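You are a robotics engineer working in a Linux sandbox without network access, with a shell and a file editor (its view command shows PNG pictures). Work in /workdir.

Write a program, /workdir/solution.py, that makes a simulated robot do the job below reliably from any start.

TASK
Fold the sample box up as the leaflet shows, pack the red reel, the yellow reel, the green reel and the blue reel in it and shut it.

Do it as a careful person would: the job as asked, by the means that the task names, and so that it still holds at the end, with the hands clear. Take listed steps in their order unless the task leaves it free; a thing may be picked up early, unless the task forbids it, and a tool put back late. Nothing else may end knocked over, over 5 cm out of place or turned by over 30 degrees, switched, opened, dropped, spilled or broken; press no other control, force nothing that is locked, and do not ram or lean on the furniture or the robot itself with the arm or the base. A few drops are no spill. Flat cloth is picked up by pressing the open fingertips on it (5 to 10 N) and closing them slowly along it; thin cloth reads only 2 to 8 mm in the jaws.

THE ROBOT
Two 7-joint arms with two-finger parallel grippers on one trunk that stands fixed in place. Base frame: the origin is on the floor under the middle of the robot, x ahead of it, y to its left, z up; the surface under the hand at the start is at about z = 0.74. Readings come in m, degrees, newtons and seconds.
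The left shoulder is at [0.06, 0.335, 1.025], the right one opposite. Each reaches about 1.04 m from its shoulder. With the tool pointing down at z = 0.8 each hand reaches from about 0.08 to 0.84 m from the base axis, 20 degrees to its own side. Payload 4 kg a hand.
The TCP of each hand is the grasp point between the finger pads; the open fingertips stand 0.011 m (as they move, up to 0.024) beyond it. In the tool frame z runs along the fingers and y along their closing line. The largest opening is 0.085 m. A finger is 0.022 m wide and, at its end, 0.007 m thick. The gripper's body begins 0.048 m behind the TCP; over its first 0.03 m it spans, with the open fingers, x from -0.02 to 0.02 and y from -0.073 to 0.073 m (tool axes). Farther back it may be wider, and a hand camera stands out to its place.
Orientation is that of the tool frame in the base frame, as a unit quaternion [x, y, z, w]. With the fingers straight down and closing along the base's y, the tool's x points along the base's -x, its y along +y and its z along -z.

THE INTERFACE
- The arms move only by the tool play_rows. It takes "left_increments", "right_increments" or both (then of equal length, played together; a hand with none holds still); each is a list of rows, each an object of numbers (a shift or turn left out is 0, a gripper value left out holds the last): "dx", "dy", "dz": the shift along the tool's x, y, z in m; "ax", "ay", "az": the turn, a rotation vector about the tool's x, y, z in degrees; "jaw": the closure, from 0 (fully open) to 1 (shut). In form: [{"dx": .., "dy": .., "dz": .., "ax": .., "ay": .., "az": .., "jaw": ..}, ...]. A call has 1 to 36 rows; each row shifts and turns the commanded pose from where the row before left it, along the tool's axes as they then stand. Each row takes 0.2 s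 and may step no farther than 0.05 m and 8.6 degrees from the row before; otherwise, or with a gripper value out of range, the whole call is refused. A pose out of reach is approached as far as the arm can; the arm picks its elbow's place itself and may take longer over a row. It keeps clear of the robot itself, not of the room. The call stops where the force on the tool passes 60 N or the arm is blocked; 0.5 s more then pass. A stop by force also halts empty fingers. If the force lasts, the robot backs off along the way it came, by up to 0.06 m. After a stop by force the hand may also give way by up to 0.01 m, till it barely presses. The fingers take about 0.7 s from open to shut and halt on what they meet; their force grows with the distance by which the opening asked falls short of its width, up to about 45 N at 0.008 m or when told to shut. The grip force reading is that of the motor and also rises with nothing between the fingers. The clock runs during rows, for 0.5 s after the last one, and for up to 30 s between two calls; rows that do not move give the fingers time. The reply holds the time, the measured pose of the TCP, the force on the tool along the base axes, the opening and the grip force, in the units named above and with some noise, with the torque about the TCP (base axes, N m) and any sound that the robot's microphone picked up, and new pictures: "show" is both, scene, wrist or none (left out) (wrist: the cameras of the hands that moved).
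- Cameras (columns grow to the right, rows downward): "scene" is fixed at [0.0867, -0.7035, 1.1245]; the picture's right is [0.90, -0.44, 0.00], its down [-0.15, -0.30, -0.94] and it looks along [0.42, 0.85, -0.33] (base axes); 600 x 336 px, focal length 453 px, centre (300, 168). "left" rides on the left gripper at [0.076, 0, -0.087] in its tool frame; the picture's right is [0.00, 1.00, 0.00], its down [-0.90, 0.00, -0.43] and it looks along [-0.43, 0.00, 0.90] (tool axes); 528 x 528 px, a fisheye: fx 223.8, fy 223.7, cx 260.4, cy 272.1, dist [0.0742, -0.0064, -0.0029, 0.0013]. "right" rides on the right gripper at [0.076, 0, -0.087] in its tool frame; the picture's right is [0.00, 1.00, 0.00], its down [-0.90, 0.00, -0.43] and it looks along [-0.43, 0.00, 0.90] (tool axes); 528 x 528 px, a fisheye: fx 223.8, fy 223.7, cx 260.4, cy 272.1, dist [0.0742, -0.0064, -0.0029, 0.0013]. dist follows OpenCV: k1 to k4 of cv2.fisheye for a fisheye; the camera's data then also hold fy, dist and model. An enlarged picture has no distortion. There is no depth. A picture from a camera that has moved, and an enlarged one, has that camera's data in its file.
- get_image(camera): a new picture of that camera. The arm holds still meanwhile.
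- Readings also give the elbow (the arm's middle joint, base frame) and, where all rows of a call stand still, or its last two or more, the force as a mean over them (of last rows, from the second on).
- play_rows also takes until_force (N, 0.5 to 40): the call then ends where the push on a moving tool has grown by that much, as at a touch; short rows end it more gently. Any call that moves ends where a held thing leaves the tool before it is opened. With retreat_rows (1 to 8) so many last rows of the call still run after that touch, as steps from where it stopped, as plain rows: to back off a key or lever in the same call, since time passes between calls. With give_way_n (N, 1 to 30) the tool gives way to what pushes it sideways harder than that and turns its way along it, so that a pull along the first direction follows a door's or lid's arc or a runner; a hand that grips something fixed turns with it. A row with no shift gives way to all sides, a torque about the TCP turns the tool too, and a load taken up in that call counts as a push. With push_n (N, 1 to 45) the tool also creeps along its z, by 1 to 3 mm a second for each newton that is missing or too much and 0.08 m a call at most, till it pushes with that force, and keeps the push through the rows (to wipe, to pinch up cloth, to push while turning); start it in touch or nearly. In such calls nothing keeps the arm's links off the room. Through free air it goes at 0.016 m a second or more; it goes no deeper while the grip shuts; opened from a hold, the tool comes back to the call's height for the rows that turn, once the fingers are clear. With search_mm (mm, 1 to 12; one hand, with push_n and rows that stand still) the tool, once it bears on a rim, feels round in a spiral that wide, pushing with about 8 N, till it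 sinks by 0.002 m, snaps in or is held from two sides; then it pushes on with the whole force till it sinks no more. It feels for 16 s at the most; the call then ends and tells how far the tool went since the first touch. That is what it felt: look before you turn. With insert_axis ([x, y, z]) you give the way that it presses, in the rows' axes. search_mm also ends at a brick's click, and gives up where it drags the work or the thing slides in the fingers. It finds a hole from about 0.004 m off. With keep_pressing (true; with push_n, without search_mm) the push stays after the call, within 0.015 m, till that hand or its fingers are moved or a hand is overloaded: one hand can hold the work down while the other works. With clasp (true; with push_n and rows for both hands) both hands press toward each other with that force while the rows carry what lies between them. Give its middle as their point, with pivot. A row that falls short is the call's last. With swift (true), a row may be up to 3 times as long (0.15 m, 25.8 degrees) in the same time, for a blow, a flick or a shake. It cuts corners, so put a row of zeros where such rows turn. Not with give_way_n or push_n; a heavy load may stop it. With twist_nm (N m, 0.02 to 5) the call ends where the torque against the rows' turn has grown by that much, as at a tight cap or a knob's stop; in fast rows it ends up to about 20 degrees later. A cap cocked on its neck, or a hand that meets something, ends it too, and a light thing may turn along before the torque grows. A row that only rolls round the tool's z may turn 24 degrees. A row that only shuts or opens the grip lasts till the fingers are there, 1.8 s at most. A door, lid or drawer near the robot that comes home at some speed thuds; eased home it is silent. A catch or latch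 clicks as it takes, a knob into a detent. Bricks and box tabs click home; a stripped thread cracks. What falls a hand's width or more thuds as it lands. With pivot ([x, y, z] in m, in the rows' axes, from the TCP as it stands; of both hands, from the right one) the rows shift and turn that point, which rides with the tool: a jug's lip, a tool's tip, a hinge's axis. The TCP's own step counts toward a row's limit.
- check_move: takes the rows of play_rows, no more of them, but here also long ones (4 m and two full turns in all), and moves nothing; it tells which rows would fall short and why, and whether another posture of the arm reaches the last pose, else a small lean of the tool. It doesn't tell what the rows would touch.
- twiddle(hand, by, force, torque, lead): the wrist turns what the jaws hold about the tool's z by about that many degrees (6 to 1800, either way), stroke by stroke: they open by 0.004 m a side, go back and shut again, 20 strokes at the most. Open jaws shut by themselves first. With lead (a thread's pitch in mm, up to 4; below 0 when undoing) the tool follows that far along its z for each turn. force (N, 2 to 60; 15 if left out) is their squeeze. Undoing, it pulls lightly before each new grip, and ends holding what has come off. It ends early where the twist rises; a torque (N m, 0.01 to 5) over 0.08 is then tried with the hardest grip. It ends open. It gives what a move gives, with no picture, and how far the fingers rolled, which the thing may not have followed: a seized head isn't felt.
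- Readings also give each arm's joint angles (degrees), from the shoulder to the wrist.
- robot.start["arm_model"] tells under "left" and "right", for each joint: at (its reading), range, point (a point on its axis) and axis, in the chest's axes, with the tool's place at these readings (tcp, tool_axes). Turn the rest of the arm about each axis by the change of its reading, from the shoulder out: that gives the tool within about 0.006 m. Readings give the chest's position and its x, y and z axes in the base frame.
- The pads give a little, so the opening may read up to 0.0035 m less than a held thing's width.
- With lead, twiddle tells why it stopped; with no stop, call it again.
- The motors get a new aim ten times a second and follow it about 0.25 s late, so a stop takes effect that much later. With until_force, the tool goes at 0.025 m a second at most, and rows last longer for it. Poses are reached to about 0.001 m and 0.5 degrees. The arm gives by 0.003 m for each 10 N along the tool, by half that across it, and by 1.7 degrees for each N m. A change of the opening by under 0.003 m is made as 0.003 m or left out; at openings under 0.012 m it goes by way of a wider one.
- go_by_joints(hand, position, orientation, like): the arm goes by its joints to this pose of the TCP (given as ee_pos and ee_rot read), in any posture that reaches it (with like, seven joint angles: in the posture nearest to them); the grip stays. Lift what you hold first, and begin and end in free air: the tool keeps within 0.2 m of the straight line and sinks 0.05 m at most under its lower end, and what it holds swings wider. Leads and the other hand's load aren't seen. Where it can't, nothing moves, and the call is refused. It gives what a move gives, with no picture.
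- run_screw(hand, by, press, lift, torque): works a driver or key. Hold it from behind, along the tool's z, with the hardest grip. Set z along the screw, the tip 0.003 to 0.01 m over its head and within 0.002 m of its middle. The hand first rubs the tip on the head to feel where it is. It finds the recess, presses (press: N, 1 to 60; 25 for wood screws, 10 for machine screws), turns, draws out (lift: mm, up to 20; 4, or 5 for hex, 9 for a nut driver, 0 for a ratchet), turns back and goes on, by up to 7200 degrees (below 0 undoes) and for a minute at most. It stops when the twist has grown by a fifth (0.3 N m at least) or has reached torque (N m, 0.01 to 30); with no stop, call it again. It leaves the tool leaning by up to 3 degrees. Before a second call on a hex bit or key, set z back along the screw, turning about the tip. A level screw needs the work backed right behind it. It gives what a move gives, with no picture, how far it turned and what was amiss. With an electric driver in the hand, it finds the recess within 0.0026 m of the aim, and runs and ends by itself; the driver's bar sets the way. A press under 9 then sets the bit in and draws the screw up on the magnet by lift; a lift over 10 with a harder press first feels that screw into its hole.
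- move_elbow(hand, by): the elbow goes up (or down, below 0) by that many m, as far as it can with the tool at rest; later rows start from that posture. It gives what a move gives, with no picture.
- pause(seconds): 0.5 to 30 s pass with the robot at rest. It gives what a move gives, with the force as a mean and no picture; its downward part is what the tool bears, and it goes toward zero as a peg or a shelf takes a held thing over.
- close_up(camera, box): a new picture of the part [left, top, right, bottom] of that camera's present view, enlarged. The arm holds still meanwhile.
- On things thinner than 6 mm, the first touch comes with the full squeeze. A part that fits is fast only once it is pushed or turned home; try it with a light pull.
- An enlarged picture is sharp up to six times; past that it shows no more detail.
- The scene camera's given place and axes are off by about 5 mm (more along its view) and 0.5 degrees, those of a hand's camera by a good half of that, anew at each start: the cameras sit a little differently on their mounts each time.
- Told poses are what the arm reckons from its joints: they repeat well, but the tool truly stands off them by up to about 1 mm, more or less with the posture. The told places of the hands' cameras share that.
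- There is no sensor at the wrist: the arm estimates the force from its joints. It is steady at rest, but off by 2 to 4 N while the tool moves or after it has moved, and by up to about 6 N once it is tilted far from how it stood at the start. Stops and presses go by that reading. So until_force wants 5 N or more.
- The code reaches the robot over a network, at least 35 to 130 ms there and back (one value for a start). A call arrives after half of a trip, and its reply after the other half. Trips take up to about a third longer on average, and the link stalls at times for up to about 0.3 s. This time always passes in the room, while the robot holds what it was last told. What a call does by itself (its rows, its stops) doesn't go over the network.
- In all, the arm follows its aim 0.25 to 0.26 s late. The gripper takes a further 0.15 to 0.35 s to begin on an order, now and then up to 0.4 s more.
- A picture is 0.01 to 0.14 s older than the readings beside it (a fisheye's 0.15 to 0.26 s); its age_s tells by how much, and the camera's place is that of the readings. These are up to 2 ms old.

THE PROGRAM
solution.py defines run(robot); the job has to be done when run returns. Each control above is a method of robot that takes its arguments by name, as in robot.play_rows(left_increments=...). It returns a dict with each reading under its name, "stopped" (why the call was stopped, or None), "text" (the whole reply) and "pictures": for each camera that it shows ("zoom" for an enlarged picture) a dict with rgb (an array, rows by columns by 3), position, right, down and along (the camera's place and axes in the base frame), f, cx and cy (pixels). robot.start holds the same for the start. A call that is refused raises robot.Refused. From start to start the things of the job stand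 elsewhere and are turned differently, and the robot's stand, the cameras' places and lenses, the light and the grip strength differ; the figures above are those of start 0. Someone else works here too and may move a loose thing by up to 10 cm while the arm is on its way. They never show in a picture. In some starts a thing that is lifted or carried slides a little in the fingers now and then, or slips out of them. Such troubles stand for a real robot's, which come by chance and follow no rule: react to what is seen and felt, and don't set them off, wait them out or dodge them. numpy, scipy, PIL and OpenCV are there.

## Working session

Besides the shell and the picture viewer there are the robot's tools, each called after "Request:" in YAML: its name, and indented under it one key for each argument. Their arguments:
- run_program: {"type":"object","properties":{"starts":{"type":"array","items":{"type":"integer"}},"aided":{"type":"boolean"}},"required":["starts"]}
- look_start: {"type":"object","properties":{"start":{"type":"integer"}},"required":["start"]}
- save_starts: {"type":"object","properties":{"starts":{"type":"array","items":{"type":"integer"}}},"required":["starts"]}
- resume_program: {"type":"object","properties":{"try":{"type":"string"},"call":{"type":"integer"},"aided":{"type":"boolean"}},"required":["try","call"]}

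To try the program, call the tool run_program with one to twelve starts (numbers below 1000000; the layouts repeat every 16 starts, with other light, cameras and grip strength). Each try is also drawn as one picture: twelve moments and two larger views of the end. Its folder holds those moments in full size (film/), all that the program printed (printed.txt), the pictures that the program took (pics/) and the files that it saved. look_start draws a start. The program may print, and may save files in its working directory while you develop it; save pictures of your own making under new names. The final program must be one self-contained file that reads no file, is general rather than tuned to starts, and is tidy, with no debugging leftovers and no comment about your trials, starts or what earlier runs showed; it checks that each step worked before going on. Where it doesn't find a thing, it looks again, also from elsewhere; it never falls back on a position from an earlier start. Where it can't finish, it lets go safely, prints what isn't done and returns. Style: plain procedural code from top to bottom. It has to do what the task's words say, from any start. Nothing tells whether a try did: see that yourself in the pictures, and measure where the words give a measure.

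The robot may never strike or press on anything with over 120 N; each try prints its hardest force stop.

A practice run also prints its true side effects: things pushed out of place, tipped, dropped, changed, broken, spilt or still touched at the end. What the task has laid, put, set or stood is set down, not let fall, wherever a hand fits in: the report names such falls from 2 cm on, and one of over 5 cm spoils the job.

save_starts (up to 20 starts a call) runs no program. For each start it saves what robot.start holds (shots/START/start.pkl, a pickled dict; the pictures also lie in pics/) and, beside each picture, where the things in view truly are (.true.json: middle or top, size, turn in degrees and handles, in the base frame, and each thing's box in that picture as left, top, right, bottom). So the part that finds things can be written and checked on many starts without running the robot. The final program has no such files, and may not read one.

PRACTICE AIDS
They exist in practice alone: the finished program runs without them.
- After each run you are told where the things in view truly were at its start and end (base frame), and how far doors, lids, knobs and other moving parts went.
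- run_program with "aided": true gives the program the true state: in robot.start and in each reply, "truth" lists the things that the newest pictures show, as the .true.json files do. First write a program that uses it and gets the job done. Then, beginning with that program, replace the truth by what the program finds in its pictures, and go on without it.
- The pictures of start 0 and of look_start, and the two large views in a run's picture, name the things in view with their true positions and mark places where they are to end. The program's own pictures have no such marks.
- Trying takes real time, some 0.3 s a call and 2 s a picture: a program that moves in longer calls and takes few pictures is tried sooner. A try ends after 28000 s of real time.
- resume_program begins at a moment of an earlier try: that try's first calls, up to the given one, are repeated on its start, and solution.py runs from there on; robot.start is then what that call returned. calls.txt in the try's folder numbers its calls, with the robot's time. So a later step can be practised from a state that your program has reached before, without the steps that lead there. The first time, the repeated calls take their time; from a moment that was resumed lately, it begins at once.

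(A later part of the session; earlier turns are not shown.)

```bash
cd /workdir && cat src/c_see.py
```

```text
# ---------------------------------------------------------------- seeing

def colour_gains(rgb):
    """Gains that undo a camera's colour cast, from the two commonest tints in its picture: table and card."""
    soft = cv2.GaussianBlur(rgb.astype(np.float32), (0, 0), 1.5) + 1
    lit = soft[soft[..., 1] > 0.6 * np.percentile(soft[..., 1], 85)]
    counts, edges, _ = np.histogram2d(*np.log(lit[:, ::2] / lit[:, 1:2]).T, bins=160, range=[[-0.8, 0.8]] * 2)
    counts = np.sqrt(cv2.GaussianBlur(counts, (0, 0), 1.5))
    pairs = counts + np.roll(counts, np.round(100 * np.subtract(TABLE_TINT, CARD_TINT)).astype(int), (0, 1))
    red, blue = np.exp(TABLE_TINT - edges[list(np.unravel_index(pairs.argmax(), pairs.shape))] - 0.005)
    return np.float32([red, 1, blue])


def as_view(hand, picture):
    """A hand camera's picture with its warmth: about 0 on the grey table and 0.17 on the brown card."""
    rgb = picture["rgb"] * S.gains[hand]
    soft = cv2.GaussianBlur(rgb, (0, 0), 1.0)
    light = soft.mean(axis=2)
    return SimpleNamespace(
        hand=hand, lens=picture, rgb=rgb, soft=soft, light=light, bright=np.percentile(light[light > 15], 75),
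        warmth=(soft[..., 0] - soft[..., 2]) / (soft.sum(axis=2) + 1),
        position=np.array(picture["position"]) * 1000,
        axes=np.array([picture["right"], picture["down"], picture["along"]]).T)


def snap(hand):
    reply = S.robot.get_image(camera=hand)
    note_truth(reply)  #DEV
    return as_view(hand, reply["pictures"][hand])


def project(view, points, mount=None):
    """Pixels of base-frame points. The mount is the camera's shift and turn from where it is told to be."""
    mount = S.mounts[view.hand] if mount is None else mount
    x, y, z = np.moveaxis(((points - view.position) @ view.axes - mount[:3]) @ rot(mount[3:], 1), -1, 0)
    radius = np.hypot(x, y) + 1e-9
    angle = np.minimum(np.arctan2(radius, z), 1.5)
    bent = angle * np.polyval([*view.lens["dist"][::-1], 1], angle ** 2) / radius
    return np.stack([view.lens["cx"] + view.lens["f"] * bent * x, view.lens["cy"] + view.lens["fy"] * bent * y], -1)


def sample(image, pixels):
    return map_coordinates(image, [pixels[..., 1], pixels[..., 0]], order=1)


def in_sight(view, pixels):
    return np.hypot(pixels[..., 0] - view.lens["cx"], pixels[..., 1] - view.lens["cy"]) < 240


def table_grid(centre, half, step):
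    """Points of a level square round the centre, with x along the columns and y along the rows."""
    offsets = np.arange(-half, half + 1, step)
    return centre + np.stack([*np.meshgrid(offsets, offsets), np.zeros((len(offsets),) * 2)], -1)


def silhouette(view):
    """Points of the box's outline in this view (box frame), with the outward direction in the picture."""
    eye = to_box(view.position)
    cover = np.zeros(view.light.shape, np.uint8)
    points, beyond = [], []
    for name in PANELS:
        edge, normal = rim(name, 6)
        low, high, out = (folded(name, edge + shift, S.angles) for shift in (0, UP * CARD, normal))
        for face in (low, high):
            cv2.fillPoly(cover, [np.round(project(view, to_base(face))).astype(np.int32)], 1)
        seen_face = high if (eye - low[0]) @ (high[0] - low[0]) > 0 else low
        cut_shows = np.sum((eye - low) * (out - low), axis=1) > 0
        points.append(np.where(cut_shows[:, None], (low + high) / 2, seen_face))
        beyond.append(np.stack([out - low, np.cross(out - low, high - low) / CARD], 1))
    points, beyond = np.concatenate(points), np.concatenate(beyond)
    pixels = project(view, to_base(points))
    out, along = (project(view, to_base(points + beyond[:, i])) - pixels for i in (0, 1))
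    normals = along[:, ::-1] * [1, -1] / (np.linalg.norm(along, axis=1, keepdims=True) + 1e-9)
    spread = np.sum(normals * out, axis=1)
    normals *= np.sign(spread)[:, None]
    keep = in_sight(view, pixels) & (np.abs(spread) > 0.15)
    for distance in (4, 8):
        keep &= sample(cover, np.round(pixels + normals * distance)) == 0
    return points[keep], pixels[keep], normals[keep]


def card_edges(view, window):
    """Match the outline with steps from card to table within the window (pixels).

    Gives the matched points, where they are seen, their normals, and how many points were in plain view.
    """
    points, pixels, normals = silhouette(view)
    offsets = np.arange(-window - 5, window + 5.1, 0.5)
    line = pixels[:, None] + normals[:, None] * offsets[:, None]
    warmth, light, brown = (sample(image, line) for image in
                            (view.warmth, view.light, view.soft[..., 0] - view.soft[..., 2]))
    inner, outer = warmth[:, 4:-16], warmth[:, 16:-4]
    plausible = (inner - outer > 0.07) & (inner > 0.1) & (inner < 0.3) & (np.abs(outer) < 0.1)
    plausible &= (light[:, 16:-4] > 0.4 * light[:, 4:-16]) & (light[:, 4:-16] > 25)
    step = np.where(plausible, brown[:, 7:-13] - brown[:, 13:-7], 0)
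    rows, best = np.arange(len(points)), step.argmax(axis=1)
    profile = brown[rows[:, None], best[:, None] + np.arange(21)]
    inside, outside = profile[:, 3:5].mean(axis=1), profile[:, -5:-3].mean(axis=1)
    share = np.clip((profile[:, 5:16] - outside[:, None]) / np.maximum(inside - outside, 1)[:, None], 0, 1)
    shift = offsets[best + 5] - 0.25 + 0.5 * share.sum(axis=1)
    found = step[rows, best] > 5
    plain = light.min(axis=1) > 0.45 * view.bright
    return points[found], (pixels + normals * shift[:, None])[found], normals[found], np.sum(plain | found)


def fit_box(views, windows, calibrate=False):
    """Move the model onto the edges in the views. Gives the share of the outline that then fits.

    While calibrating, the cameras' mounts are fitted too.
    """
    guess = np.concatenate([S.box, S.mounts["left"], S.mounts["right"]])
    doubt = np.array([30, 30, 1, 10] + [2.5, 2.5, 3.5, 0.3, 0.3, 0.3] * 2)
    free = np.array([0, 1, 3, *range(4, 16 if calibrate else 4)])
    change = np.zeros(len(free))

    def unpack(change):
        values = guess.copy()
        values[free] += change
        return values[:4], {"left": values[4:10], "right": values[10:]}

    def misfits(change):
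        box, mounts = unpack(change)
        parts = []
        for view, (points, seen, normals, _) in zip(views, matches):
            off = np.sum((project(view, to_base(points, box), mounts[view.hand]) - seen) * normals, axis=1)
            parts.append(off / (0.5 + 0.03 * points[:, 2]))
        return np.concatenate(parts)

    def cost(change):
        off = misfits(change)
        return np.append(np.sign(off) * np.sqrt(np.log1p((off / softness) ** 2)) * softness, change / doubt[free])

    for window in windows:
        matches, softness = [card_edges(view, window) for view in views], window / 2
        change = least_squares(cost, change, diff_step=None, x_scale=doubt[free], max_nfev=25).x
        S.box, S.mounts = unpack(change)
    fitting = np.sum(np.abs(misfits(change)) < 3)
    S.last_fit = (fitting, sum(match[3] for match in matches), np.median(np.abs(misfits(change))) if fitting else 9)  #DEV
    return fitting / max(sum(match[3] for match in matches), 40)


def search_box(views, distance, turn):
    """Put the model where its shape best matches the brown of the views, within a distance and a turn."""
    step, size = 4, 100
    maps = []
    for view in views:
        pixels = project(view, table_grid(S.box[:3], (size + distance // step) * step, step))
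        brown = np.interp(sample(view.warmth, pixels), [0.05, 0.14, 0.26, 0.34], [-1, 1, 1, 0])
        maps.append((brown * in_sight(view, pixels) * (sample(view.light, pixels) > 30)).astype(np.float32))
    faces = [folded(name, rim(name, 20)[0], S.angles) for name in PANELS]
    best = (-np.inf, S.box)
    for yaw in S.box[3] + np.arange(-turn, turn + 1, 2):
        score = 0
        for view, brown in zip(views, maps):
            eye = view.position - S.box[:3]
            shape = np.zeros((2 * size + 1,) * 2, np.float32)
            for face in faces:
                face = face @ rot(UP, yaw).T
                shadow = eye + (face - eye) * eye[2] / np.maximum(eye[2] - face[:, 2:], 30)
                cv2.fillPoly(shape, [np.round(shadow[:, :2] / step + size).astype(np.int32)], 1)
            score = score + cv2.matchTemplate(brown, shape - cv2.blur(shape, (15, 15)), cv2.TM_CCORR)
        row, column = np.unravel_index(score.argmax(), score.shape)
        if score.max() > best[0]:
            shift = (np.array([column, row]) - distance // step) * step
            best = (score.max(), np.array([*(S.box[:2] + shift), S.box[2], yaw]))
    S.box = best[1]


def locate_box(views):
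    """Follow the box in the views, and search for it unless it fits well where it was. Tells whether it was found."""
    before = S.box
    share = fit_box(views, (6, 3))
    if share < 0.9:
        followed, S.box = S.box, before
        search_box(views, 160, 40)
        searched = fit_box(views, (12, 6, 3))
        share, S.box = (searched, S.box) if searched > share + 0.05 else (share, followed)
    if share < 0.5:
        S.box = before
    return share >= 0.5


def crease_angle(view, name, candidates):
    """The angle of a crease at which the free edges that it carries lie on the sharpest lines of the view."""
    edges = {}
    for panel in ("far wing", "near wing", "flap") if name in ("back wall", "lid") else (name,):
        _, crease, outward, _ = PANELS[panel]
        edge, _ = rim(panel, 2)
        edges[panel] = edge[(edge[:, :2] - crease) @ unit(outward) > 15] + UP * CARD / 2
    level = np.log(cv2.GaussianBlur(view.rgb.mean(axis=2), (0, 0), 0.7) + 10)
    sharpness = np.minimum(np.hypot(*np.gradient(level)) + 2.5 * np.hypot(*np.gradient(view.warmth)), 0.14)
    sharpness = cv2.GaussianBlur(sharpness * (view.warmth > 0.05), (0, 0), 1.0)

    def score(angle):
        points = np.concatenate([folded(panel, edge, {**S.angles, name: angle}) for panel, edge in edges.items()])
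        return sample(sharpness, project(view, to_base(points))).mean()

    return float(max(candidates, key=score))


def choose_shape(view, shapes):
    """Of these sets of crease angles, take the one whose outline the view bears out best."""
    def merit(shape):
        S.angles.update(shape)
        points, seen, _, plain = card_edges(view, 3)
        off = np.linalg.norm(project(view, to_base(points)) - seen, axis=1)
        return np.sum(2 / (1 + (off / 2) ** 2)) - plain

    S.angles.update(max(shapes, key=merit))


def find_reels(views):
    """The middle of the top of each reel that the views show, by colour."""
    step, reels, scores = 1.5, {}, dict.fromkeys(REEL_HUES, 0.5)
    for view in views:
        below = np.append(view.position[:2], S.box[2] + REEL_HEIGHT + CARD / 2)
        grid = table_grid(below, 480, step)
        pixels = project(view, grid).astype(np.float32)
        top = cv2.remap(view.rgb / 255, pixels[..., 0], pixels[..., 1], cv2.INTER_LINEAR)
        hues, saturation, value = cv2.split(cv2.cvtColor(top, cv2.COLOR_RGB2HSV))
        smooth = cv2.GaussianBlur(value, (0, 0), 1.6)
        for colour, hue in REEL_HUES.items():
            pure, light = (0.62, 0.9) if colour == "yellow" else (0.4, 0.4)
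            mask = (np.abs((hues - hue + 180) % 360 - 180) < 16) & in_sight(view, pixels)
            mask &= (saturation > pure) & (value > light * view.bright / 255)
            mask = cv2.morphologyEx(mask.astype(np.uint8), cv2.MORPH_OPEN, np.ones((3, 3), np.uint8))
            for contour in cv2.findContours(mask, cv2.RETR_EXTERNAL, cv2.CHAIN_APPROX_NONE)[0]:
                if len(contour) < 65:
                    continue
                blob = cv2.fillConvexPoly(np.zeros_like(mask), cv2.convexHull(contour), 1) > 0
                middle = grid[blob].mean(axis=0)
                slant = np.linalg.norm(middle - below) / (view.position[2] - below[2])
                size = blob.sum() * step ** 2 / (np.pi * REEL_RADIUS ** 2 + 1.8 * REEL_RADIUS * REEL_HEIGHT * slant)
                middle += flat(bearing(middle - below)) * slant * 9
                near = np.linalg.norm(grid - middle, axis=2) < 12
                hole = np.argmin(smooth[near])
                usual = np.median(value[blob])
                depth = 1 - smooth[near][hole] / usual
                label = np.mean((saturation[blob] < 0.3) & (value[blob] > usual * 0.9))
                score = np.exp(-(np.log(size) / 0.3) ** 2) + min(label * 10, 0.5) - 0.3 * slant
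                print("     reel", colour, view.hand, np.round(to_box(grid[blob].mean(axis=0))), np.round([size, label, depth, slant, score, usual * 255 / view.bright], 2)) if VERBOSE else None  #DEV
                if score > scores[colour] and (label > 0.02 or depth > 0.25):
                    scores[colour], reels[colour] = score, grid[near][hole]
    return reels
```

```bash
cd /workdir && cat src/d_job.py
```

```text
# ---------------------------------------------------------------- finding the box

def safe_height():
    """How high the fingertips must be to pass over the box as it stands."""
    return max(100, 40 + max(folded(name, rim(name, 50)[0], S.angles)[:, 2].max() for name in PANELS))


def overview(yaws):
    """Views of both hands from high over the box, at each of these yaws."""
    views = []
    for yaw in yaws:
        travel(max(safe_height(), 170), left=(30, 200, yaw, OPEN), right=(30, -80, yaw, OPEN))
        views += [snap(hand) for hand in HANDS]
    return views


def survey(attempt):
    """Find the flat blank and the reels, and how the cameras sit on their mounts."""
    S.mounts = {hand: np.zeros(6) for hand in HANDS}
    pictures = {hand: S.robot.get_image(camera=hand)["pictures"][hand] for hand in HANDS}
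    S.gains = {hand: colour_gains(pictures[hand]["rgb"]) for hand in HANDS}
    search_box([as_view(hand, pictures[hand]) for hand in HANDS], 280, 60 + 30 * attempt)
    views = overview((0, 180))
    search_box(views, 160, 20)
    S.surveyed = fit_box(views, (12, 6, 3), calibrate=True) > 0.7
    S.reels = find_reels(views)
    dump("survey", views)  #DEV
    say_fit("survey")  #DEV
    say_reels(S.reels)  #DEV


def look(*hands):
    """Follow the box with these hands' cameras. Gives how far it was from where it was thought to be."""
    views, before = [snap(hand) for hand in hands], S.box
    dump("look", views)  #DEV
    if not locate_box(views):
        raise Setback("the box was not seen")
    say_fit("look")  #DEV
    return np.linalg.norm(to_box(to_base([[0, 300, 0], [0, -150, 0]], before)) - [[0, 300, 0], [0, -150, 0]], axis=1).max()


def view_from(u, v, yaw=0):
    """The left camera's view from over (u, v)."""
    u, v = [u, v] + 76 * unit(yaw)
    travel(safe_height() + 30, left=(u, v, yaw, OPEN), right=(60, min(v - 280, -200), None, OPEN))
    view = snap("left")
    dump("inspect", [view])  #DEV
    return view


def inspect(v, names):
    """Look down on the box from over v, and measure the named creases. Gives the least of their angles."""
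    view = view_from(0, v)
    for _ in range(2):
        for name in names:
            S.angles[name] = crease_angle(view, name, np.arange(-10, 120, 1.0))
        if not locate_box([view]):
            raise Setback("the box was not seen")
    say_fit("inspect", names)  #DEV
    return min(S.angles[name] for name in names)


def inspect_shape(u, v, yaw, shapes):
    """Look at the box from over (u, v), and tell by its outline which of the shapes it has."""
    view = view_from(u, v, yaw)
    for _ in range(2):
        choose_shape(view, shapes)
        if not locate_box([view]):
            raise Setback("the box was not seen")
    say_fit("shape", shapes[0])  #DEV


# ---------------------------------------------------------------- folding

def clear_of_reels(u, choices):
    """The first v among the choices with room for the fingertips at u, else the roomiest."""
    reels = [to_box(reel)[:2] for reel in S.reels.values()]
    return max(choices, key=lambda v: min([np.hypot(u - reel[0], v - reel[1]) for reel in reels] + [50]))


def take_places(worker, work, grip, yaws, lean, toward, newtons=42, path=None):
    """One hand holds the box down at the grip; the worker waits over its work, and both check the place."""
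    holder = other(worker)
    poses = {worker: path or [pose(*work, 0, yaws[0]), pose(*np.add(work, grip) / 2, 0, yaws[0])],
             holder: [pose(*grip, 0, yaws[1], lean * share, toward, OPEN) for share in (0.5, 1)]}
    travel(safe_height(), poses, **{worker: (*work, yaws[0], 0), holder: (*grip, yaws[1], OPEN)})
    if look(*HANDS) > 25:
        raise Setback("the box has moved")
    press(holder, *grip, yaws[1], lean, toward, newtons)


def crack(hand, crease, outward, length, yaw, bite=16, arc=(12, 24, 36, 48)):
    """Start a flat panel: push against its free edge and lift it by friction till the crease gives."""
    holder, held = other(hand), S.aim[other(hand)]
    against = flat(outward + S.box[3]) * 0.4 * bite

    def push(places, shares):
        move(**{hand: stroke(crease, outward, yaw, places), holder: [shifted(held, against * share) for share in shares]})

    low = -1
    move(**{hand: stroke(crease, outward, yaw, [(length + 5, z) for z in (70, 8, 3, low)])})
    for share in (0.2, 0.6, 1):
        push([(length - bite * share, low)] * 2, [share] * 2)
        say("  bite", hand)  #DEV
        low -= np.clip(fingertips(hand)[2] + 0.5, 0, 2.5) * (share < 1)
    push([((length - bite) * c, (length - 0.6 * bite) * s + low * (1 - s)) for c, s in map(unit, arc)],
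         [unit(angle)[0] for angle in arc])
    say("crack", hand)  #DEV
    push([(length + 5, 0.7 * length * unit(arc[-1])[1])], [0])


def bend(hand, crease, outward, length, yaw, peak, radius):
    """Push a started panel over to the peak angle and keep it there, so that the crease takes a set."""
    def on_face(angle):
        c, s = unit(angle)
        return radius * c + CARD / 2 * s, CARD / 2 * (1 - c) + radius * s

    places = [(length + 5, 70)] if fingertips(hand)[2] > 70 else []
    places += [(length + 3, 0.5), (length - 1, 0.3), (length - 5, 0.3)]
    for angle in range(15, 91, 10):
        c, s = unit(angle)
        bite, drop = np.interp(angle, [15, 50, 80], [8, 6, 3]), np.interp(angle, [15, 50, 80], [7, 8, 14])
        places.append((length * c + 1.5 * s - bite, min(1.5 + length * s - 1.5 * c - drop, radius + 1.5)))
    places += [on_face(angle) for angle in np.linspace(95, peak, 6)]
    move(**{hand: stroke(crease, outward, yaw, places + places[-1:])})
    aimed = peak
    for _ in range(4):
        *place, z = fingertips(hand)
        beyond = (np.array(place) - crease) @ unit(outward) - TIP
        reached = np.degrees(np.arctan2(z - CARD / 2, beyond) + CARD / 2 / radius)
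        log("   reached %.0f aimed %.0f" % (reached, aimed))  #DEV
        if reached > peak - 2.5:
            break
        aimed = min(aimed + peak - reached, peak + 30)
        move(**{hand: stroke(crease, outward, yaw, [on_face(aimed)] * 5)})
    say("bend%d" % peak, hand)  #DEV
    wait(9)
    places = [on_face(angle) for angle in np.linspace(aimed, 70, 8)] + [(24, radius + 1.5), (24, 75)]
    move(**{hand: stroke(crease, outward, yaw, places)})
    say(" rel", hand)  #DEV


def fold_panel(name, hand, crease, yaw, peak):
    """Fold a side, a wing or the flap; it springs back to about 0.6 of the peak."""
    _, _, outward, outline = PANELS[name]
    length = np.max((np.array(outline) - crease) @ unit(outward))
    if S.angles[name] < 20:
        crack(hand, crease, outward, length, yaw)
    bend(hand, crease, outward, length, yaw, peak, 0.7 * length)
    S.angles[name] = 0.6 * peak


def take_half(sign, work, grip, worker):
    """Take places for work on the far or near half. The hands swap if the usual one can't reach. Gives the worker."""
    def longest_stretch(worker):
        return max(stretch(worker, pose(*work, 0, 0)), stretch(other(worker), pose(*grip, 0, 0, 10, 90 + 90 * sign)))

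    if longest_stretch(worker) > max(REACH, longest_stretch(other(worker))):
        worker = other(worker)
    take_places(worker, work, grip, (90 + 90 * sign, 90 - 90 * sign), 10, 90 + 90 * sign)
    return worker


def pull_nearer():
    """Slide a blank that lies out of reach toward the robot, by its far edge."""
    distance = min(stretch("right", pose(151, -30, 0, 0)) - REACH + 10, 70 - S.pulled)
    if distance < 15:
        return
    v = clear_of_reels(151, (75, 60, 45))
    travel(left=(100, v, 180, OPEN), right=(60, -220, None, OPEN))
    look(*HANDS)
    move(left=stroke((134, v), 0, 180, [(6, 60, 20), (6, 8, 20), (6, 0, 20), (0, 0, 20)], OPEN))
    S.pulled += distance
    move(step=8, left=stroke((134, v), 0, 180, [(-distance, 0, 20), (8 - distance, 3, 20), (8 - distance, 60, 20)], OPEN))
    say("pulled", "left")  #DEV
    S.box = np.append(to_base([-distance, 0, 0]), S.box[3])


def fold_side(side, peak):
    sign = SIDES[side]
    choices = sorted((0, -18, 18, -35, 35), key=lambda v: max(stretch("right", pose(151 * sign, v, 0, 0)), REACH - 10))
    v = clear_of_reels(151 * sign, choices)
    hand = take_half(sign, (151 * sign, v), (-45 * sign, v), "right" if sign > 0 else "left")
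    fold_panel(side + " side", hand, (86.5 * sign, v), 90 + 90 * sign, peak)


def swing_ear(hand, sign, end, peak):
    """Push an ear round its upright crease to the peak angle and keep it there."""
    def on_face(angle, z=14):
        c, s = unit(angle)
        corner = [np.interp(angle, [0, 90], [94, 87.5]), 88.4]
        u, v = corner + 36 * np.array([-s, c]) + np.array([c, s]) * (CARD / 2 + TIP * abs(c) + 9.5 * abs(s))
        return pose(sign * u, ENDS[end] * v, z, 90 + 90 * sign)

    move(**{hand: [on_face(-55, 80), on_face(-55)] + [on_face(angle) for angle in (*np.linspace(-40, peak, 16), peak)]})
    say("ear", hand)  #DEV
    wait(10)
    move(**{hand: [on_face(angle) for angle in np.linspace(peak, 70, 6)] + [on_face(70, 80)]})
    say(" rel", hand)  #DEV


def fold_ear(side, end, peak):
    """Fold an ear in; that leans its side outward, so after the second ear the side is pressed upright again."""
    sign = SIDES[side]
    usual = "left" if end == "back" else "right"
    hand = take_half(sign, (131 * sign, 102 * ENDS[end]), (-45 * sign, 0), usual)
    swing_ear(hand, sign, end, peak)
    S.angles[f"{side} {end} ear"] = 90
    if min(S.angles[f"{side} {end} ear"] for end in ENDS) > 45:
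        crease, outward, yaw = (86.5 * sign, 0), 90 - 90 * sign, 90 + 90 * sign
        move(**{hand: stroke(crease, outward, yaw, [(14, 80), (14, 38), (-1, 38), (-1, 38)])})
        wait(8)
        move(**{hand: stroke(crease, outward, yaw, [(5, 38), (14, 38), (14, 80)])})
        say("upright", hand)  #DEV


def fold_sides(attempt):
    if max(S.angles.values()) < 20:
        pull_nearer()
    for side in SIDES:
        if S.angles[side + " side"] < 84:
            fold_side(side, 151 + attempt)


def sides_are_up():
    return inspect(0, ["far side", "near side"]) >= 84


def fold_ears(attempt):
    for side, end in (("near", "back"), ("far", "back"), ("near", "front"), ("far", "front")):
        if S.angles[f"{side} {end} ear"] < 75:
            fold_ear(side, end, 149 + 4 * attempt)


def ears_are_in():
    return inspect(0, ["far side", "near side"] + [f"{side} {end} ear" for side in SIDES for end in ENDS]) >= 75


def fold_front_wall(attempt):
    """Raise the front wall, roll its inner wall over the ears and push its tabs home."""
    crease, length = (0, -91.5), 101.5
    take_places("right", (0, -209), (0, 45), (-90, 270), 25, 90, 44)
    crack("right", crease, 270, length, -90, bite=13, arc=(7, 14, 21))
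    places = [(length + 4, 0.5), (length - 5, 0.3)]
    places += [((length - 5) * c + 1.5 * s, (length - 3) * s - 7) for c, s in map(unit, range(15, 86, 10))]
    move(right=stroke(crease, 270, -90, places))
    say("up", "right")  #DEV
    places = [(-3.5 - 38 * s + 1.5 * c, 51 + 38 * c + 1.5 * s) for c, s in map(unit, (10, 20, 30, 40, 50, 60, 70, 78))]
    move(right=stroke(crease, 270, -90, places))
    say("roll", "right")  #DEV

    anchor, S.clicks = fingertips("left"), 0

    def inside(*places):
        """Move the right fingertips, while the left hand pulls back what the box has given."""
        given = (fingertips("left") - anchor)[1]
        back = (np.clip(given, -1.5, 1.5) - given) * flat(90 + S.box[3])
        move(right=stroke((0, 0), 90, -90, places), left=[shifted(S.aim["left"], back)] * len(places))
        say("inside L(%.1f %.1f F%.0f %.0f)" % (*(fingertips("left") - anchor)[1:], *(force("left") @ rot(UP, S.box[3]))[1:]), "right")  #DEV
        S.clicks += S.reply["text"].count("click")

    for angle, radius in ((0, 21), (15, 23), (30, 26), (45, 32), (55, 40)):
        c, s = unit(angle)
        inside((-85 + radius * c - 0.5 * s, 50 - radius * s - 1.5 * c))
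    inside((-61, 10), (-61, 3))
    for place in ((-70, 3.3), (-76, 3.5), (-80, 4.5), (-84, 6, -2), (-88, 8.5, -5), (-92, 11, -8)):
        inside(place)
    for further in (0, 2, 4, 6):
        for v, z in ((-95, 13), (-91, 13), (-91, 5)):
            inside((v - further, z, -8))
        inside(*[(-86, 6, -8)] * 4)
        if S.clicks >= 2:
            break
    inside((-82, 6, -8))
    inside((-76, 6), (-70, 8))
    inside((-70, 65), (-99, 65), (-99, 54))
    inside((-99, 48), (-99, 44), (-99, 40), (-99, 37))
    wait(15)
    inside((-99, 46), (-99, 50), (-99, 54), (-99, 80))


def front_wall_is_locked():
    names = ("front wall", "wall top", "inner wall")
    shapes = [(90, 90, 90), (80, 75, 95), (65, 65, 75), (51, 54, 63), (37, 12, 10), (15, 12, 10), (2, 6, 6)]
    inspect_shape(0, 0, 0, [dict(zip(names, shape)) for shape in shapes])
    return S.angles["front wall"] == 90


def pull_lid_in():
    """Slide the tray along its length till the lid is within the right hand's reach and well on the table."""
    for distance in range(0, 81, 10):
        reached = stretch("right", pose(50, 240 - distance, 0, 0)) < REACH
        if reached and to_base([-40, 195 - distance, 0])[0] > S.box[0] - 110:
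            break
    if distance == 0:
        return
    travel(left=(0, 240, None, OPEN), right=(0, -50, -90, 0))
    look("right")
    move(right=[pose(0, -55, 70, -90), pose(0, -55, 22, -90), pose(0, -70, 22, -90)])
    move(step=10, right=[pose(0, v - distance, z, -90) for v, z in ((-74, 22), (-64, 22), (-60, 70))])
    S.box = np.append(to_base([0, -distance, 0]), S.box[3])


def fold_wing(side, peak):
    sign = SIDES[side]
    v = clear_of_reels(140 * sign, (205, 220, 235, 250))
    hand = take_half(sign, (140 * sign, v), (-50 * sign, v), "left" if sign > 0 else "right")
    fold_panel(side + " wing", hand, (82 * sign, v), 90 + 90 * sign, peak)


def fold_flap(peak):
    take_places("left", (0, 371), (0, 205), (270, 90), 14, 270)
    fold_panel("flap", "left", (0, 312.6), 270, peak)


def fold_lid_parts(attempt):
    """The wings must lean inward to enter the box; the flap must spring outward to hold the lid shut."""
    if attempt == 0:
        pull_lid_in()
    for side in SIDES:
        if S.angles[side + " wing"] < 90:
            fold_wing(side, 160 + 2 * attempt)
    if S.angles["flap"] < 62:
        fold_flap(127)


def lid_parts_are_up():
    inspect(250, ["far wing", "near wing", "flap"])
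    return min(S.angles["far wing"], S.angles["near wing"]) >= 90 and S.angles["flap"] >= 62


def astride_wing(sign, angle, width, back=0):
    """The left hand's pose astride a wing, with the back wall at an angle."""
    axes = rot(flat(S.box[3]), angle) @ rot(flat(S.box[3] + 90), -6 * sign) @ pose(0, 0, 0, 90, 30, 90)[1]
    return to_base(folded("back wall", [79 * sign, 220, 32], {"back wall": angle})) - axes[:, 2] * back, axes, width


def behind_lid(angle, gap=0):
    """The left hand's pose behind the flap's crease, with the back wall at an angle and the lid in line with it."""
    _, v, z = folded("back wall", [0, 312.6, 0], {"back wall": angle})
    return stroke((0, 0), 90, 180, [(v + gap, z - 13)])[0]


def lift_lid(sign):
    """Pinch a wing and lift the lid by it. A push would start the lid's own crease instead of the back wall's."""
    move(left=[astride_wing(sign, 0, 40, back) for back in (70, 30, 0, 0)])
    move(left=[astride_wing(sign, 0, 0)])
    say("pinch", "left")  #DEV
    if not 1 < measured("left")[2] < 6:
        raise Setback("the wing is not in the fingers")
    move(left=[astride_wing(sign, angle, 0) for angle in (3, 7, 12, 18, 25, 32, 39, 46, 53, 60, 60)])
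    say("swing", "left")  #DEV
    wait(10)
    move(left=[astride_wing(sign, angle, 0) for angle in (53, 46, 39, 32)])
    move(left=[astride_wing(sign, 32, 30)] * 4 + [astride_wing(sign, 32, 30, 70)])
    S.angles["back wall"] = 20
    say("open", "left")  #DEV


def fold_back_wall(attempt):
    sign = 1 if stretch("left", astride_wing(1, 60, 0)) < REACH else -1
    grip, yaw = (-35 * sign, 0), 90 - 90 * sign
    if S.angles["back wall"] < 12:
        take_places("left", (79 * sign, 220), grip, (90, yaw), 10, yaw + 180, 35,
                    [astride_wing(sign, angle, 0) for angle in (0, 20, 40, 60)])
        lift_lid(sign)
        if inspect(180, ["back wall"]) < 12:
            raise Setback("the back wall has not started")
    angles = np.linspace(S.angles["back wall"] - 5, 91, 12)
    take_places("left", (0, 350), grip, (180, yaw), 10, yaw + 180, 35, [behind_lid(angle) for angle in angles[::2]])
    move(left=[behind_lid(angles[0], 25)] + [behind_lid(angle) for angle in angles])
    say("wall up", "left")  #DEV
    wait(10)
    move(left=[behind_lid(angle) for angle in np.linspace(91, 30, 9)] + [behind_lid(30, 25)])
    S.angles["back wall"] = 38
    say(" rel", "left")  #DEV


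def back_wall_is_up():
    """Nothing holds the back wall till the lid is shut, so it sinks back to less than half way."""
    return inspect(180, ["back wall"]) >= 29


# ---------------------------------------------------------------- packing

def look_for_reel(colour):
    """Look over the table, from one place after another, till the reel is seen."""
    for u, yaw in ((100, 180), (0, 0), (170, 140), (-60, 180)):
        travel(max(safe_height(), 200), left=(u, 190, yaw, OPEN), right=(u, -110, -yaw, OPEN))
        views = [snap(hand) for hand in HANDS]
        dump("reels", views, colour)  #DEV
        locate_box(views)
        found = find_reels(views)
        say_reels(found)  #DEV
        S.reels.update(found)
        if colour in found:
            return
    raise Unfinished(f"the {colour} reel was not found")


def is_packed(colour):
    return colour in S.reels and np.abs(to_box(S.reels[colour])[:2]).max() < 50


def at_reel(u, v, z, toward, lean, width=2 * REEL_RADIUS):
    """The pose with the fingers round a reel whose underside is at z, leaning away from the hand's camera."""
    return pose(u, v, z + 3 + TIP * unit(lean)[1], toward, lean, toward, width)


def pick_reel(colour):
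    """Take the reel in the nearer hand. Gives the hand, the direction of its lean, and the lean."""
    u, v, _ = to_box(S.reels[colour])
    hand = min(HANDS, key=lambda hand: stretch(hand, pose(u, v, 0, 0)))
    toward = bearing(to_box(S.shoulders[hand]) - [u, v, 0])
    least = int(np.interp(u, [190, 240], [0, 12]))
    lean = next((lean for lean in range(least, 40) if stretch(hand, at_reel(u, v, 75, toward, lean)) < REACH + 10), 40)
    travel(safe_height(), {hand: [at_reel(u, v, 0, toward, lean)]},
           **{hand: (min(u, 110), v, toward, 72), other(hand): (0, 300 if hand == "right" else -280, 0, OPEN)})
    move(**{hand: [at_reel(u, v, 75, toward, lean, 72)] * 3})
    view = snap(hand)
    dump("reel", [view], colour)  #DEV
    found = find_reels([view])
    say_reels(found)  #DEV
    if colour not in found or np.linalg.norm(found[colour] - S.reels[colour]) > 25:
        raise Setback(f"the {colour} reel is not where it was")
    S.reels[colour] = found[colour]
    u, v, _ = to_box(found[colour])
    grip = at_reel(u, v, CARD * (max(abs(u), abs(v)) < 80), toward, lean)
    move(step=25, **{hand: [shifted(grip, z * UP, 72) for z in (40, 0, 0)]})
    move(**{hand: [shifted(grip, 0, 40)]})
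    say("grip %s lean%d" % (colour, lean), hand)  #DEV
    check_hold(hand)
    return hand, toward, lean


def holds_reel(hand):
    return S.aim[hand][2] < 45 and abs(measured(hand)[2] - 2 * REEL_RADIUS) < 5


def check_hold(hand):
    if not holds_reel(hand):
        raise Setback("the reel is not in the fingers")


def carry(hand, poses):
    move(step=25, carrying=True, **{hand: [shifted(goal, 0, 40) for goal in poses]})
    say("carry", hand)  #DEV
    check_hold(hand)


def pack_reel(colour):
    """Carry the reel low, round the raised lid and over the side, and set it down with the fingers across its corner."""
    hand, toward, lean = pick_reel(colour)
    u, v, _ = to_box(S.reels.pop(colour))
    sign, entry = np.sign(u), np.clip(v, -30, 10)
    if max(abs(u), abs(v)) < 80:
        carry(hand, [at_reel(u, v, 32, toward, lean)])
    else:
        route = [(u, v), (sign * max(abs(u), 175), v), (sign * 175, entry)]
        carry(hand, [at_reel(*place, 30, toward, lean) for place in route])
        look(*HANDS)
        carry(hand, [at_reel(sign * 135, entry, 62, toward, lean), at_reel(sign * 30, 0, 64, toward, lean / 3)])
    inward, kept = bearing(-np.array(REEL_SPOTS[colour])), min(lean, 15)
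    spot = np.array(REEL_SPOTS[colour]) * (1 + kept / 170)
    down = at_reel(*spot, CARD + 0.5 + REEL_RADIUS * unit(lean - kept)[1], inward, kept)
    carry(hand, [at_reel(0, 0, z, toward, 0) for z in (to_box(S.aim[hand][0])[2] - 23, 32 + 0.4 * lean)])
    turned = at_reel(0, 0, 32 + 0.4 * lean, inward, 0)
    take_posture(hand, turned, best_swing(hand, [turned, down]))
    carry(hand, [shifted(down, z * UP) for z in (28, 8, 0, 0)])
    move(**{hand: [shifted(down, 0, 66)]})
    move(**{hand: [shifted(down, 60 * UP, 66)] + [at_reel(0, 0, 110, inward, 0, OPEN)] * 3})
    view = snap(hand)
    dump("packed", [view], colour)  #DEV
    locate_box([view])
    S.reels.update(find_reels([view]))
    say_reels(S.reels)  #DEV
    if not is_packed(colour):
        raise Setback(f"the {colour} reel is not seen in the box")


def pack_reels(attempt):
    S.reels = {}
    for colour in REEL_SPOTS:
        if colour not in S.reels:
            look_for_reel(colour)
        if not is_packed(colour):
            pack_reel(colour)


def reels_are_packed():
    view = view_from(0, 0)
    if not locate_box([view]):
        raise Setback("the box was not seen")
    S.reels = find_reels([view])
    say_reels(S.reels)  #DEV
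    return all(is_packed(colour) for colour in REEL_SPOTS)


# ---------------------------------------------------------------- shutting

def on_lid(angle):
    """The left hand's pose on the outside of the lid, with the back wall up and the lid at an angle."""
    _, v, z = folded("lid", [0, 139.7 + np.interp(angle, [10, 50], [157, 115]), 0], {"back wall": 90, "lid": angle})
    return stroke((0, 0), 90, 180, [(v, z)])[0]


def at_front(*places):
    """The right hand's poses, leaning out, with its fingertips' inner edge at (v, z)."""
    return stroke((0, 0), 270, 90, [(-v, z, -25) for v, z in places], 70)


def lower_lid():
    """Pin the front wall, push the back wall up again and bring the lid down till the wings have entered."""
    angles = np.linspace(S.angles["back wall"] - 5, 89, 9)
    press("right", 0, -97, 90, 25, 270, 16, level=47, width=70)
    move(left=[behind_lid(angles[0], 25)] + [behind_lid(angle) for angle in angles])
    say("wall up", "left")  #DEV
    move(left=[on_lid(angle) for angle in (10, 20, 30, 38, 45, 55)])
    S.angles.update({"back wall": 88, "lid": 55})
    say("lid55", "left")  #DEV
    let_up()


def tuck_flap():
    """Push the flap's edge in behind the front wall as the lid comes down."""
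    move(right=at_front((-118, 66)))
    move(left=[on_lid(angle) for angle in (S.angles["lid"] - 5, 65, 73)])
    move(right=at_front((-105, 60), (-97, 57), (-90, 55), (-84, 54.5), (-79, 54.5), (-75, 54.5)))
    say("guide", "right")  #DEV
    move(left=[on_lid(angle) for angle in (76, 79, 82)])
    say("lid82", "left")  #DEV
    move(right=at_front((-90, 58), (-110, 80), (-160, 130)))


def shut_lid(attempt):
    started = S.angles["lid"] > 40
    work = {"left": [on_lid(angle) for angle in (10, 50, 90)], "right": at_front((-86, 55)) + [pose(0, -97, 55, 90, 12, 270)]}
    travel(safe_height(), work, left=(0, 100 if started else 340, 180, 0), right=(0, -190 if started else -60, 90, 70))
    if look(*HANDS) > 25:
        raise Setback("the box has moved")
    if not started:
        lower_lid()
    if S.angles["lid"] < 80:
        tuck_flap()
    move(left=[on_lid(angle) for angle in (82, 85, 88, 90, 92, 94, 96)])
    say("home", "left")  #DEV
    wait(10)
    move(step=5, left=[shifted(S.aim["left"], 25 * UP)])
    S.angles.update({"back wall": 88, "lid": 70, "flap": 85})


def lid_is_shut():
    shapes = [{"back wall": 88, "lid": angle} for angle in range(92, 30, -4)]
    inspect_shape(-80, -20, 90, shapes + [{"back wall": angle, "lid": 0} for angle in range(25, 90, 5)])
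    return S.angles["lid"] >= 88


# ---------------------------------------------------------------- the job

def let_go():
    """Set down or release whatever is in the fingers, and draw the hands back."""
    let_up()
    for hand in HANDS:
        if holds_reel(hand):
            for _ in range(4):
                S.reply = S.robot.play_rows(until_force=8, **{hand + "_increments": [row(S.aim[hand], shifted(S.aim[hand], -20 * UP))]})
                S.aim = {**S.aim, hand: (*measured(hand)[:2], S.aim[hand][2])}
                if S.reply["stopped"]:
                    break
        width = np.clip(measured(hand)[2] + 12, 15, OPEN)
        back = -S.aim[hand][1][:, 2] * 50 * (fingertips(hand)[2] < safe_height() - 20)
        move(**{hand: [shifted(S.aim[hand], 0, width)] * 4 + [shifted(S.aim[hand], back, width)]})


def recover():
    """After a setback: let go and find the box anew."""
    for yaw in (0, 180, 90, 0):
        try:
            let_go()
            if not S.surveyed or locate_box(overview((yaw,))):
                return
        except Setback as trouble:
            print(trouble)
    raise Unfinished("the box was lost from sight")


def persist(act, check, tries):
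    """Do a step, again if need be, till its check is passed."""
    for attempt in range(tries + 1):
        try:
            if attempt and check():
                return
            if attempt < tries:
                act(attempt)
        except Setback as trouble:
            print("setback:", trouble)
            log("SETBACK", trouble)  #DEV
            recover()
    raise Unfinished("a step kept failing")


def run(robot):
    S.robot, S.reply = robot, robot.start
    S.aim = {hand: (*measured(hand)[:2], OPEN) for hand in HANDS}
    chest, chest_axes = np.array(robot.start["chest position"]), np.array(robot.start["chest axes"])
    S.shoulders = {hand: 1000 * (chest + robot.start["arm_model"][hand]["point"][1] @ chest_axes) for hand in HANDS}
    S.box = np.array([450.0, 0.0, TABLE, 0.0])
    S.angles = dict.fromkeys(PANELS, 0.0)
    S.pressing, S.surveyed, S.pulled = {}, False, 0
    steps = [("find the blank", survey, lambda: S.surveyed, 4),
             ("fold the sides up", fold_sides, sides_are_up, 6),
             ("fold the ears in", fold_ears, ears_are_in, 5),
             ("lock the front wall", fold_front_wall, front_wall_is_locked, 5),
             ("fold the lid's wings and flap", fold_lid_parts, lid_parts_are_up, 6),
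             ("raise the back wall", fold_back_wall, back_wall_is_up, 4),
             ("pack the reels", pack_reels, reels_are_packed, 12),
             ("shut the lid", shut_lid, lid_is_shut, 5)]
    steps = dev_steps(steps)  #DEV
    try:
        while steps:
            dev_stage(steps[0][1])  #DEV
            persist(*steps[0][1:])
            steps.pop(0)
        print("The box is folded, packed and shut.")
        log("DONE", {ABBR[n]: a for n, a in TRUE.items() if n != "box"})  #DEV
    except Unfinished as reason:
        log("UNFINISHED", reason)  #DEV
        print(f"Stopped: {reason}. Not done: " + "; ".join(step[0] for step in steps))
        try:
            let_go()
        except Setback as trouble:
            print(trouble)
```

```bash
cd /workdir && cat src/z_dev.py mk2 lg
```

```text
import pickle, os, time
VERBOSE=False
SHORT={'right side':'far side','left side':'near side','right front ear':'far front ear','left front ear':'near front ear','right back ear':'far back ear','left back ear':'near back ear','front wall':'front wall','wall top':'wall top','inner wall':'inner wall','back wall':'back wall','lid':'lid','lid flap':'flap','right lid wing':'far wing','left lid wing':'near wing'}
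ABBR={n:''.join(w[0] for w in n.split()).upper() for n in SHORT.values()}; ABBR.update({'far wing':'FWG','near wing':'NWG','lid':'LID','flap':'FLAP'})
TRUE={}; LAST={}; THINGS={}
def arm_at(hand, joints):
    """The TCP, the tool's axes, and how far the elbow is swung outward from straight up, at these joint angles."""
    model, chest = S.robot.start["arm_model"][hand], np.array(S.robot.start["chest axes"]).T
    axes, origin, points = chest, np.array(S.robot.start["chest position"]), []
    for at, point, axis, angle in zip(model["at"], model["point"], model["axis"], joints):
        points.append(origin + axes @ point)
        axes = axes @ rot(axis, angle - at)
        origin = points[-1] - axes @ point
    upper, line = points[3] - points[1], points[5] - points[1]
    outward = np.cross(UP, line) * (1 if hand == "left" else -1)
    upward = np.cross(line, np.cross(UP, line)) / np.linalg.norm(line)
    swing = np.degrees(np.arctan2(upper @ outward, upper @ upward))
    return 1000 * (origin + axes @ model["tcp"]), axes @ np.array(model["tool_axes"]).T, swing


def log(*a):
    with open('log.txt','a') as f: print(*a,file=f)
def note_truth(r):
    for t in r.get('truth',[]):
        THINGS[t['name']]=t
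        n=t['name'][11:]
        if t['name'].startswith('sample box') and n in SHORT: TRUE[SHORT[n]]=t['now']
        if t['name']=='sample box': TRUE['box']=np.array([*(np.array(t['centre'])*1000),t['yaw']])
def changes():
    s=''
    for n,a in TRUE.items():
        if n=='box':
            if n not in LAST or np.abs(a-LAST[n]).max()>1.1: s+=' box(%.0f %.0f %.0f %.0f)'%tuple(a); LAST[n]=a
        elif abs(a-LAST.get(n,0))>=1.5: s+=' %s=%.0f'%(ABBR[n],a); LAST[n]=a
    return s
def say(tag,h):
    r=S.reply; w=r[h+'_gripper_width']*1000
    log('%s %s(%.1f %.1f %.1f) F(%.0f %.0f %.0f) j6=%.0f sw=%.0f'%(tag,h[0].upper(),*fingertips(h),*(force(h)@rot(UP,S.box[3])),r[h+'_joint angles'][5],arm_at(h,r[h+'_joint angles'])[2])+(' w%.0f'%w if 1.5<w<80 else '')+changes())
def say_fit(tag,names=()):
    e=S.box-TRUE.get('box',S.box)
    log('%s fit %d/%d %.2f err(%.1f %.1f %.1f)'%(tag,*S.last_fit,e[0],e[1],e[3]),' '.join('%s:%.0f/%.0f'%(ABBR[n],S.angles[n],TRUE.get(n,-99)) for n in names),changes())
def say_reels(found):
    log('   reels',' '.join('%s(%.0f %.0f)'%(c[0],*to_box(p)[:2])+('e(%.1f %.1f)'%tuple(p[:2]-1000*np.array(THINGS[c+' reel']['centre'][:2])) if c+' reel' in THINGS else '') for c,p in found.items()))
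def note(r):
    note_truth(r)
    extra=[l for l in r['text'].split('\n') if not l.startswith(('t:','left_','right_','chest','left joints','right joints','stops so','picture','scene','left:','right:','truth')) and 'as much as was asked' not in l and l.strip()]
    if extra: log('   #t%.0f'%r['t'],[e[:170] for e in extra])
DUMPS=[0]
def dump(kind,views,extra=None):
    DUMPS[0]+=1
    pickle.dump(dict(kind=kind,extra=extra,pics=[(v.hand,v.lens) for v in views],box=S.box,angles=dict(S.angles),mounts=dict(S.mounts),gains=dict(S.gains),true=dict(TRUE),things=dict(THINGS)),open('d%03d_%s.pkl'%(DUMPS[0],kind),'wb'))
def dev_stage(step):
    log('==',step.__name__,'t=%.0f'%S.reply['t'])
    pickle.dump({k:v for k,v in vars(S).items() if k not in('robot','reply')},open('state_%s.pkl'%step.__name__,'wb'))
def dev_steps(steps):
    names=[s[1].__name__ for s in steps]
    if RESUME:
        vars(S).update(pickle.loads(RESUME[1])); steps=steps[names.index(RESUME[0]):]; names=names[names.index(RESUME[0]):]
    return steps[:names.index(UNTIL)+1] if UNTIL else steps
#!/usr/bin/env python
"""mk2 final | mk2 dev [until=STEP] [from=RUN:STEP] [extra=FILE]"""
import sys,glob,ast,re
src=''.join(open(f).read() for f in sorted(glob.glob('/workdir/src/[a-y]_*.py')))
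o=dict(a.split('=') for a in sys.argv[2:])
if sys.argv[1]=='final':
    src=''.join(l for l in src.splitlines(True) if not l.rstrip().endswith('#DEV'))
else:
    src+=open('/workdir/src/z_dev.py').read()+'UNTIL=%r\n'%o.get('until')
    if 'from' in o:
        run,step=o['from'].split(':'); d=glob.glob('/workdir/runs/%s*'%run)[0]
        src+='RESUME=(%r,%r)\n'%(step,open(d+'/state_%s.pkl'%step,'rb').read())
        t=float(re.search(r'== %s t=(\d+)'%step,open(d+'/log.txt').read()).group(1))
        c=[l.split() for l in open(d+'/calls.txt') if l.split()[0].isdigit()]
        print(d,'resume at call',[x for x in c if abs(float(x[1])-t)<=0.7])
    else: src+='RESUME=None\n'
    if 'extra' in o: src+=open(o['extra']).read()
ast.parse(src); open('/workdir/solution.py','w').write(src)
#!/bin/bash
cat $(ls -d /workdir/runs/* | tail -1)/log.txt
```

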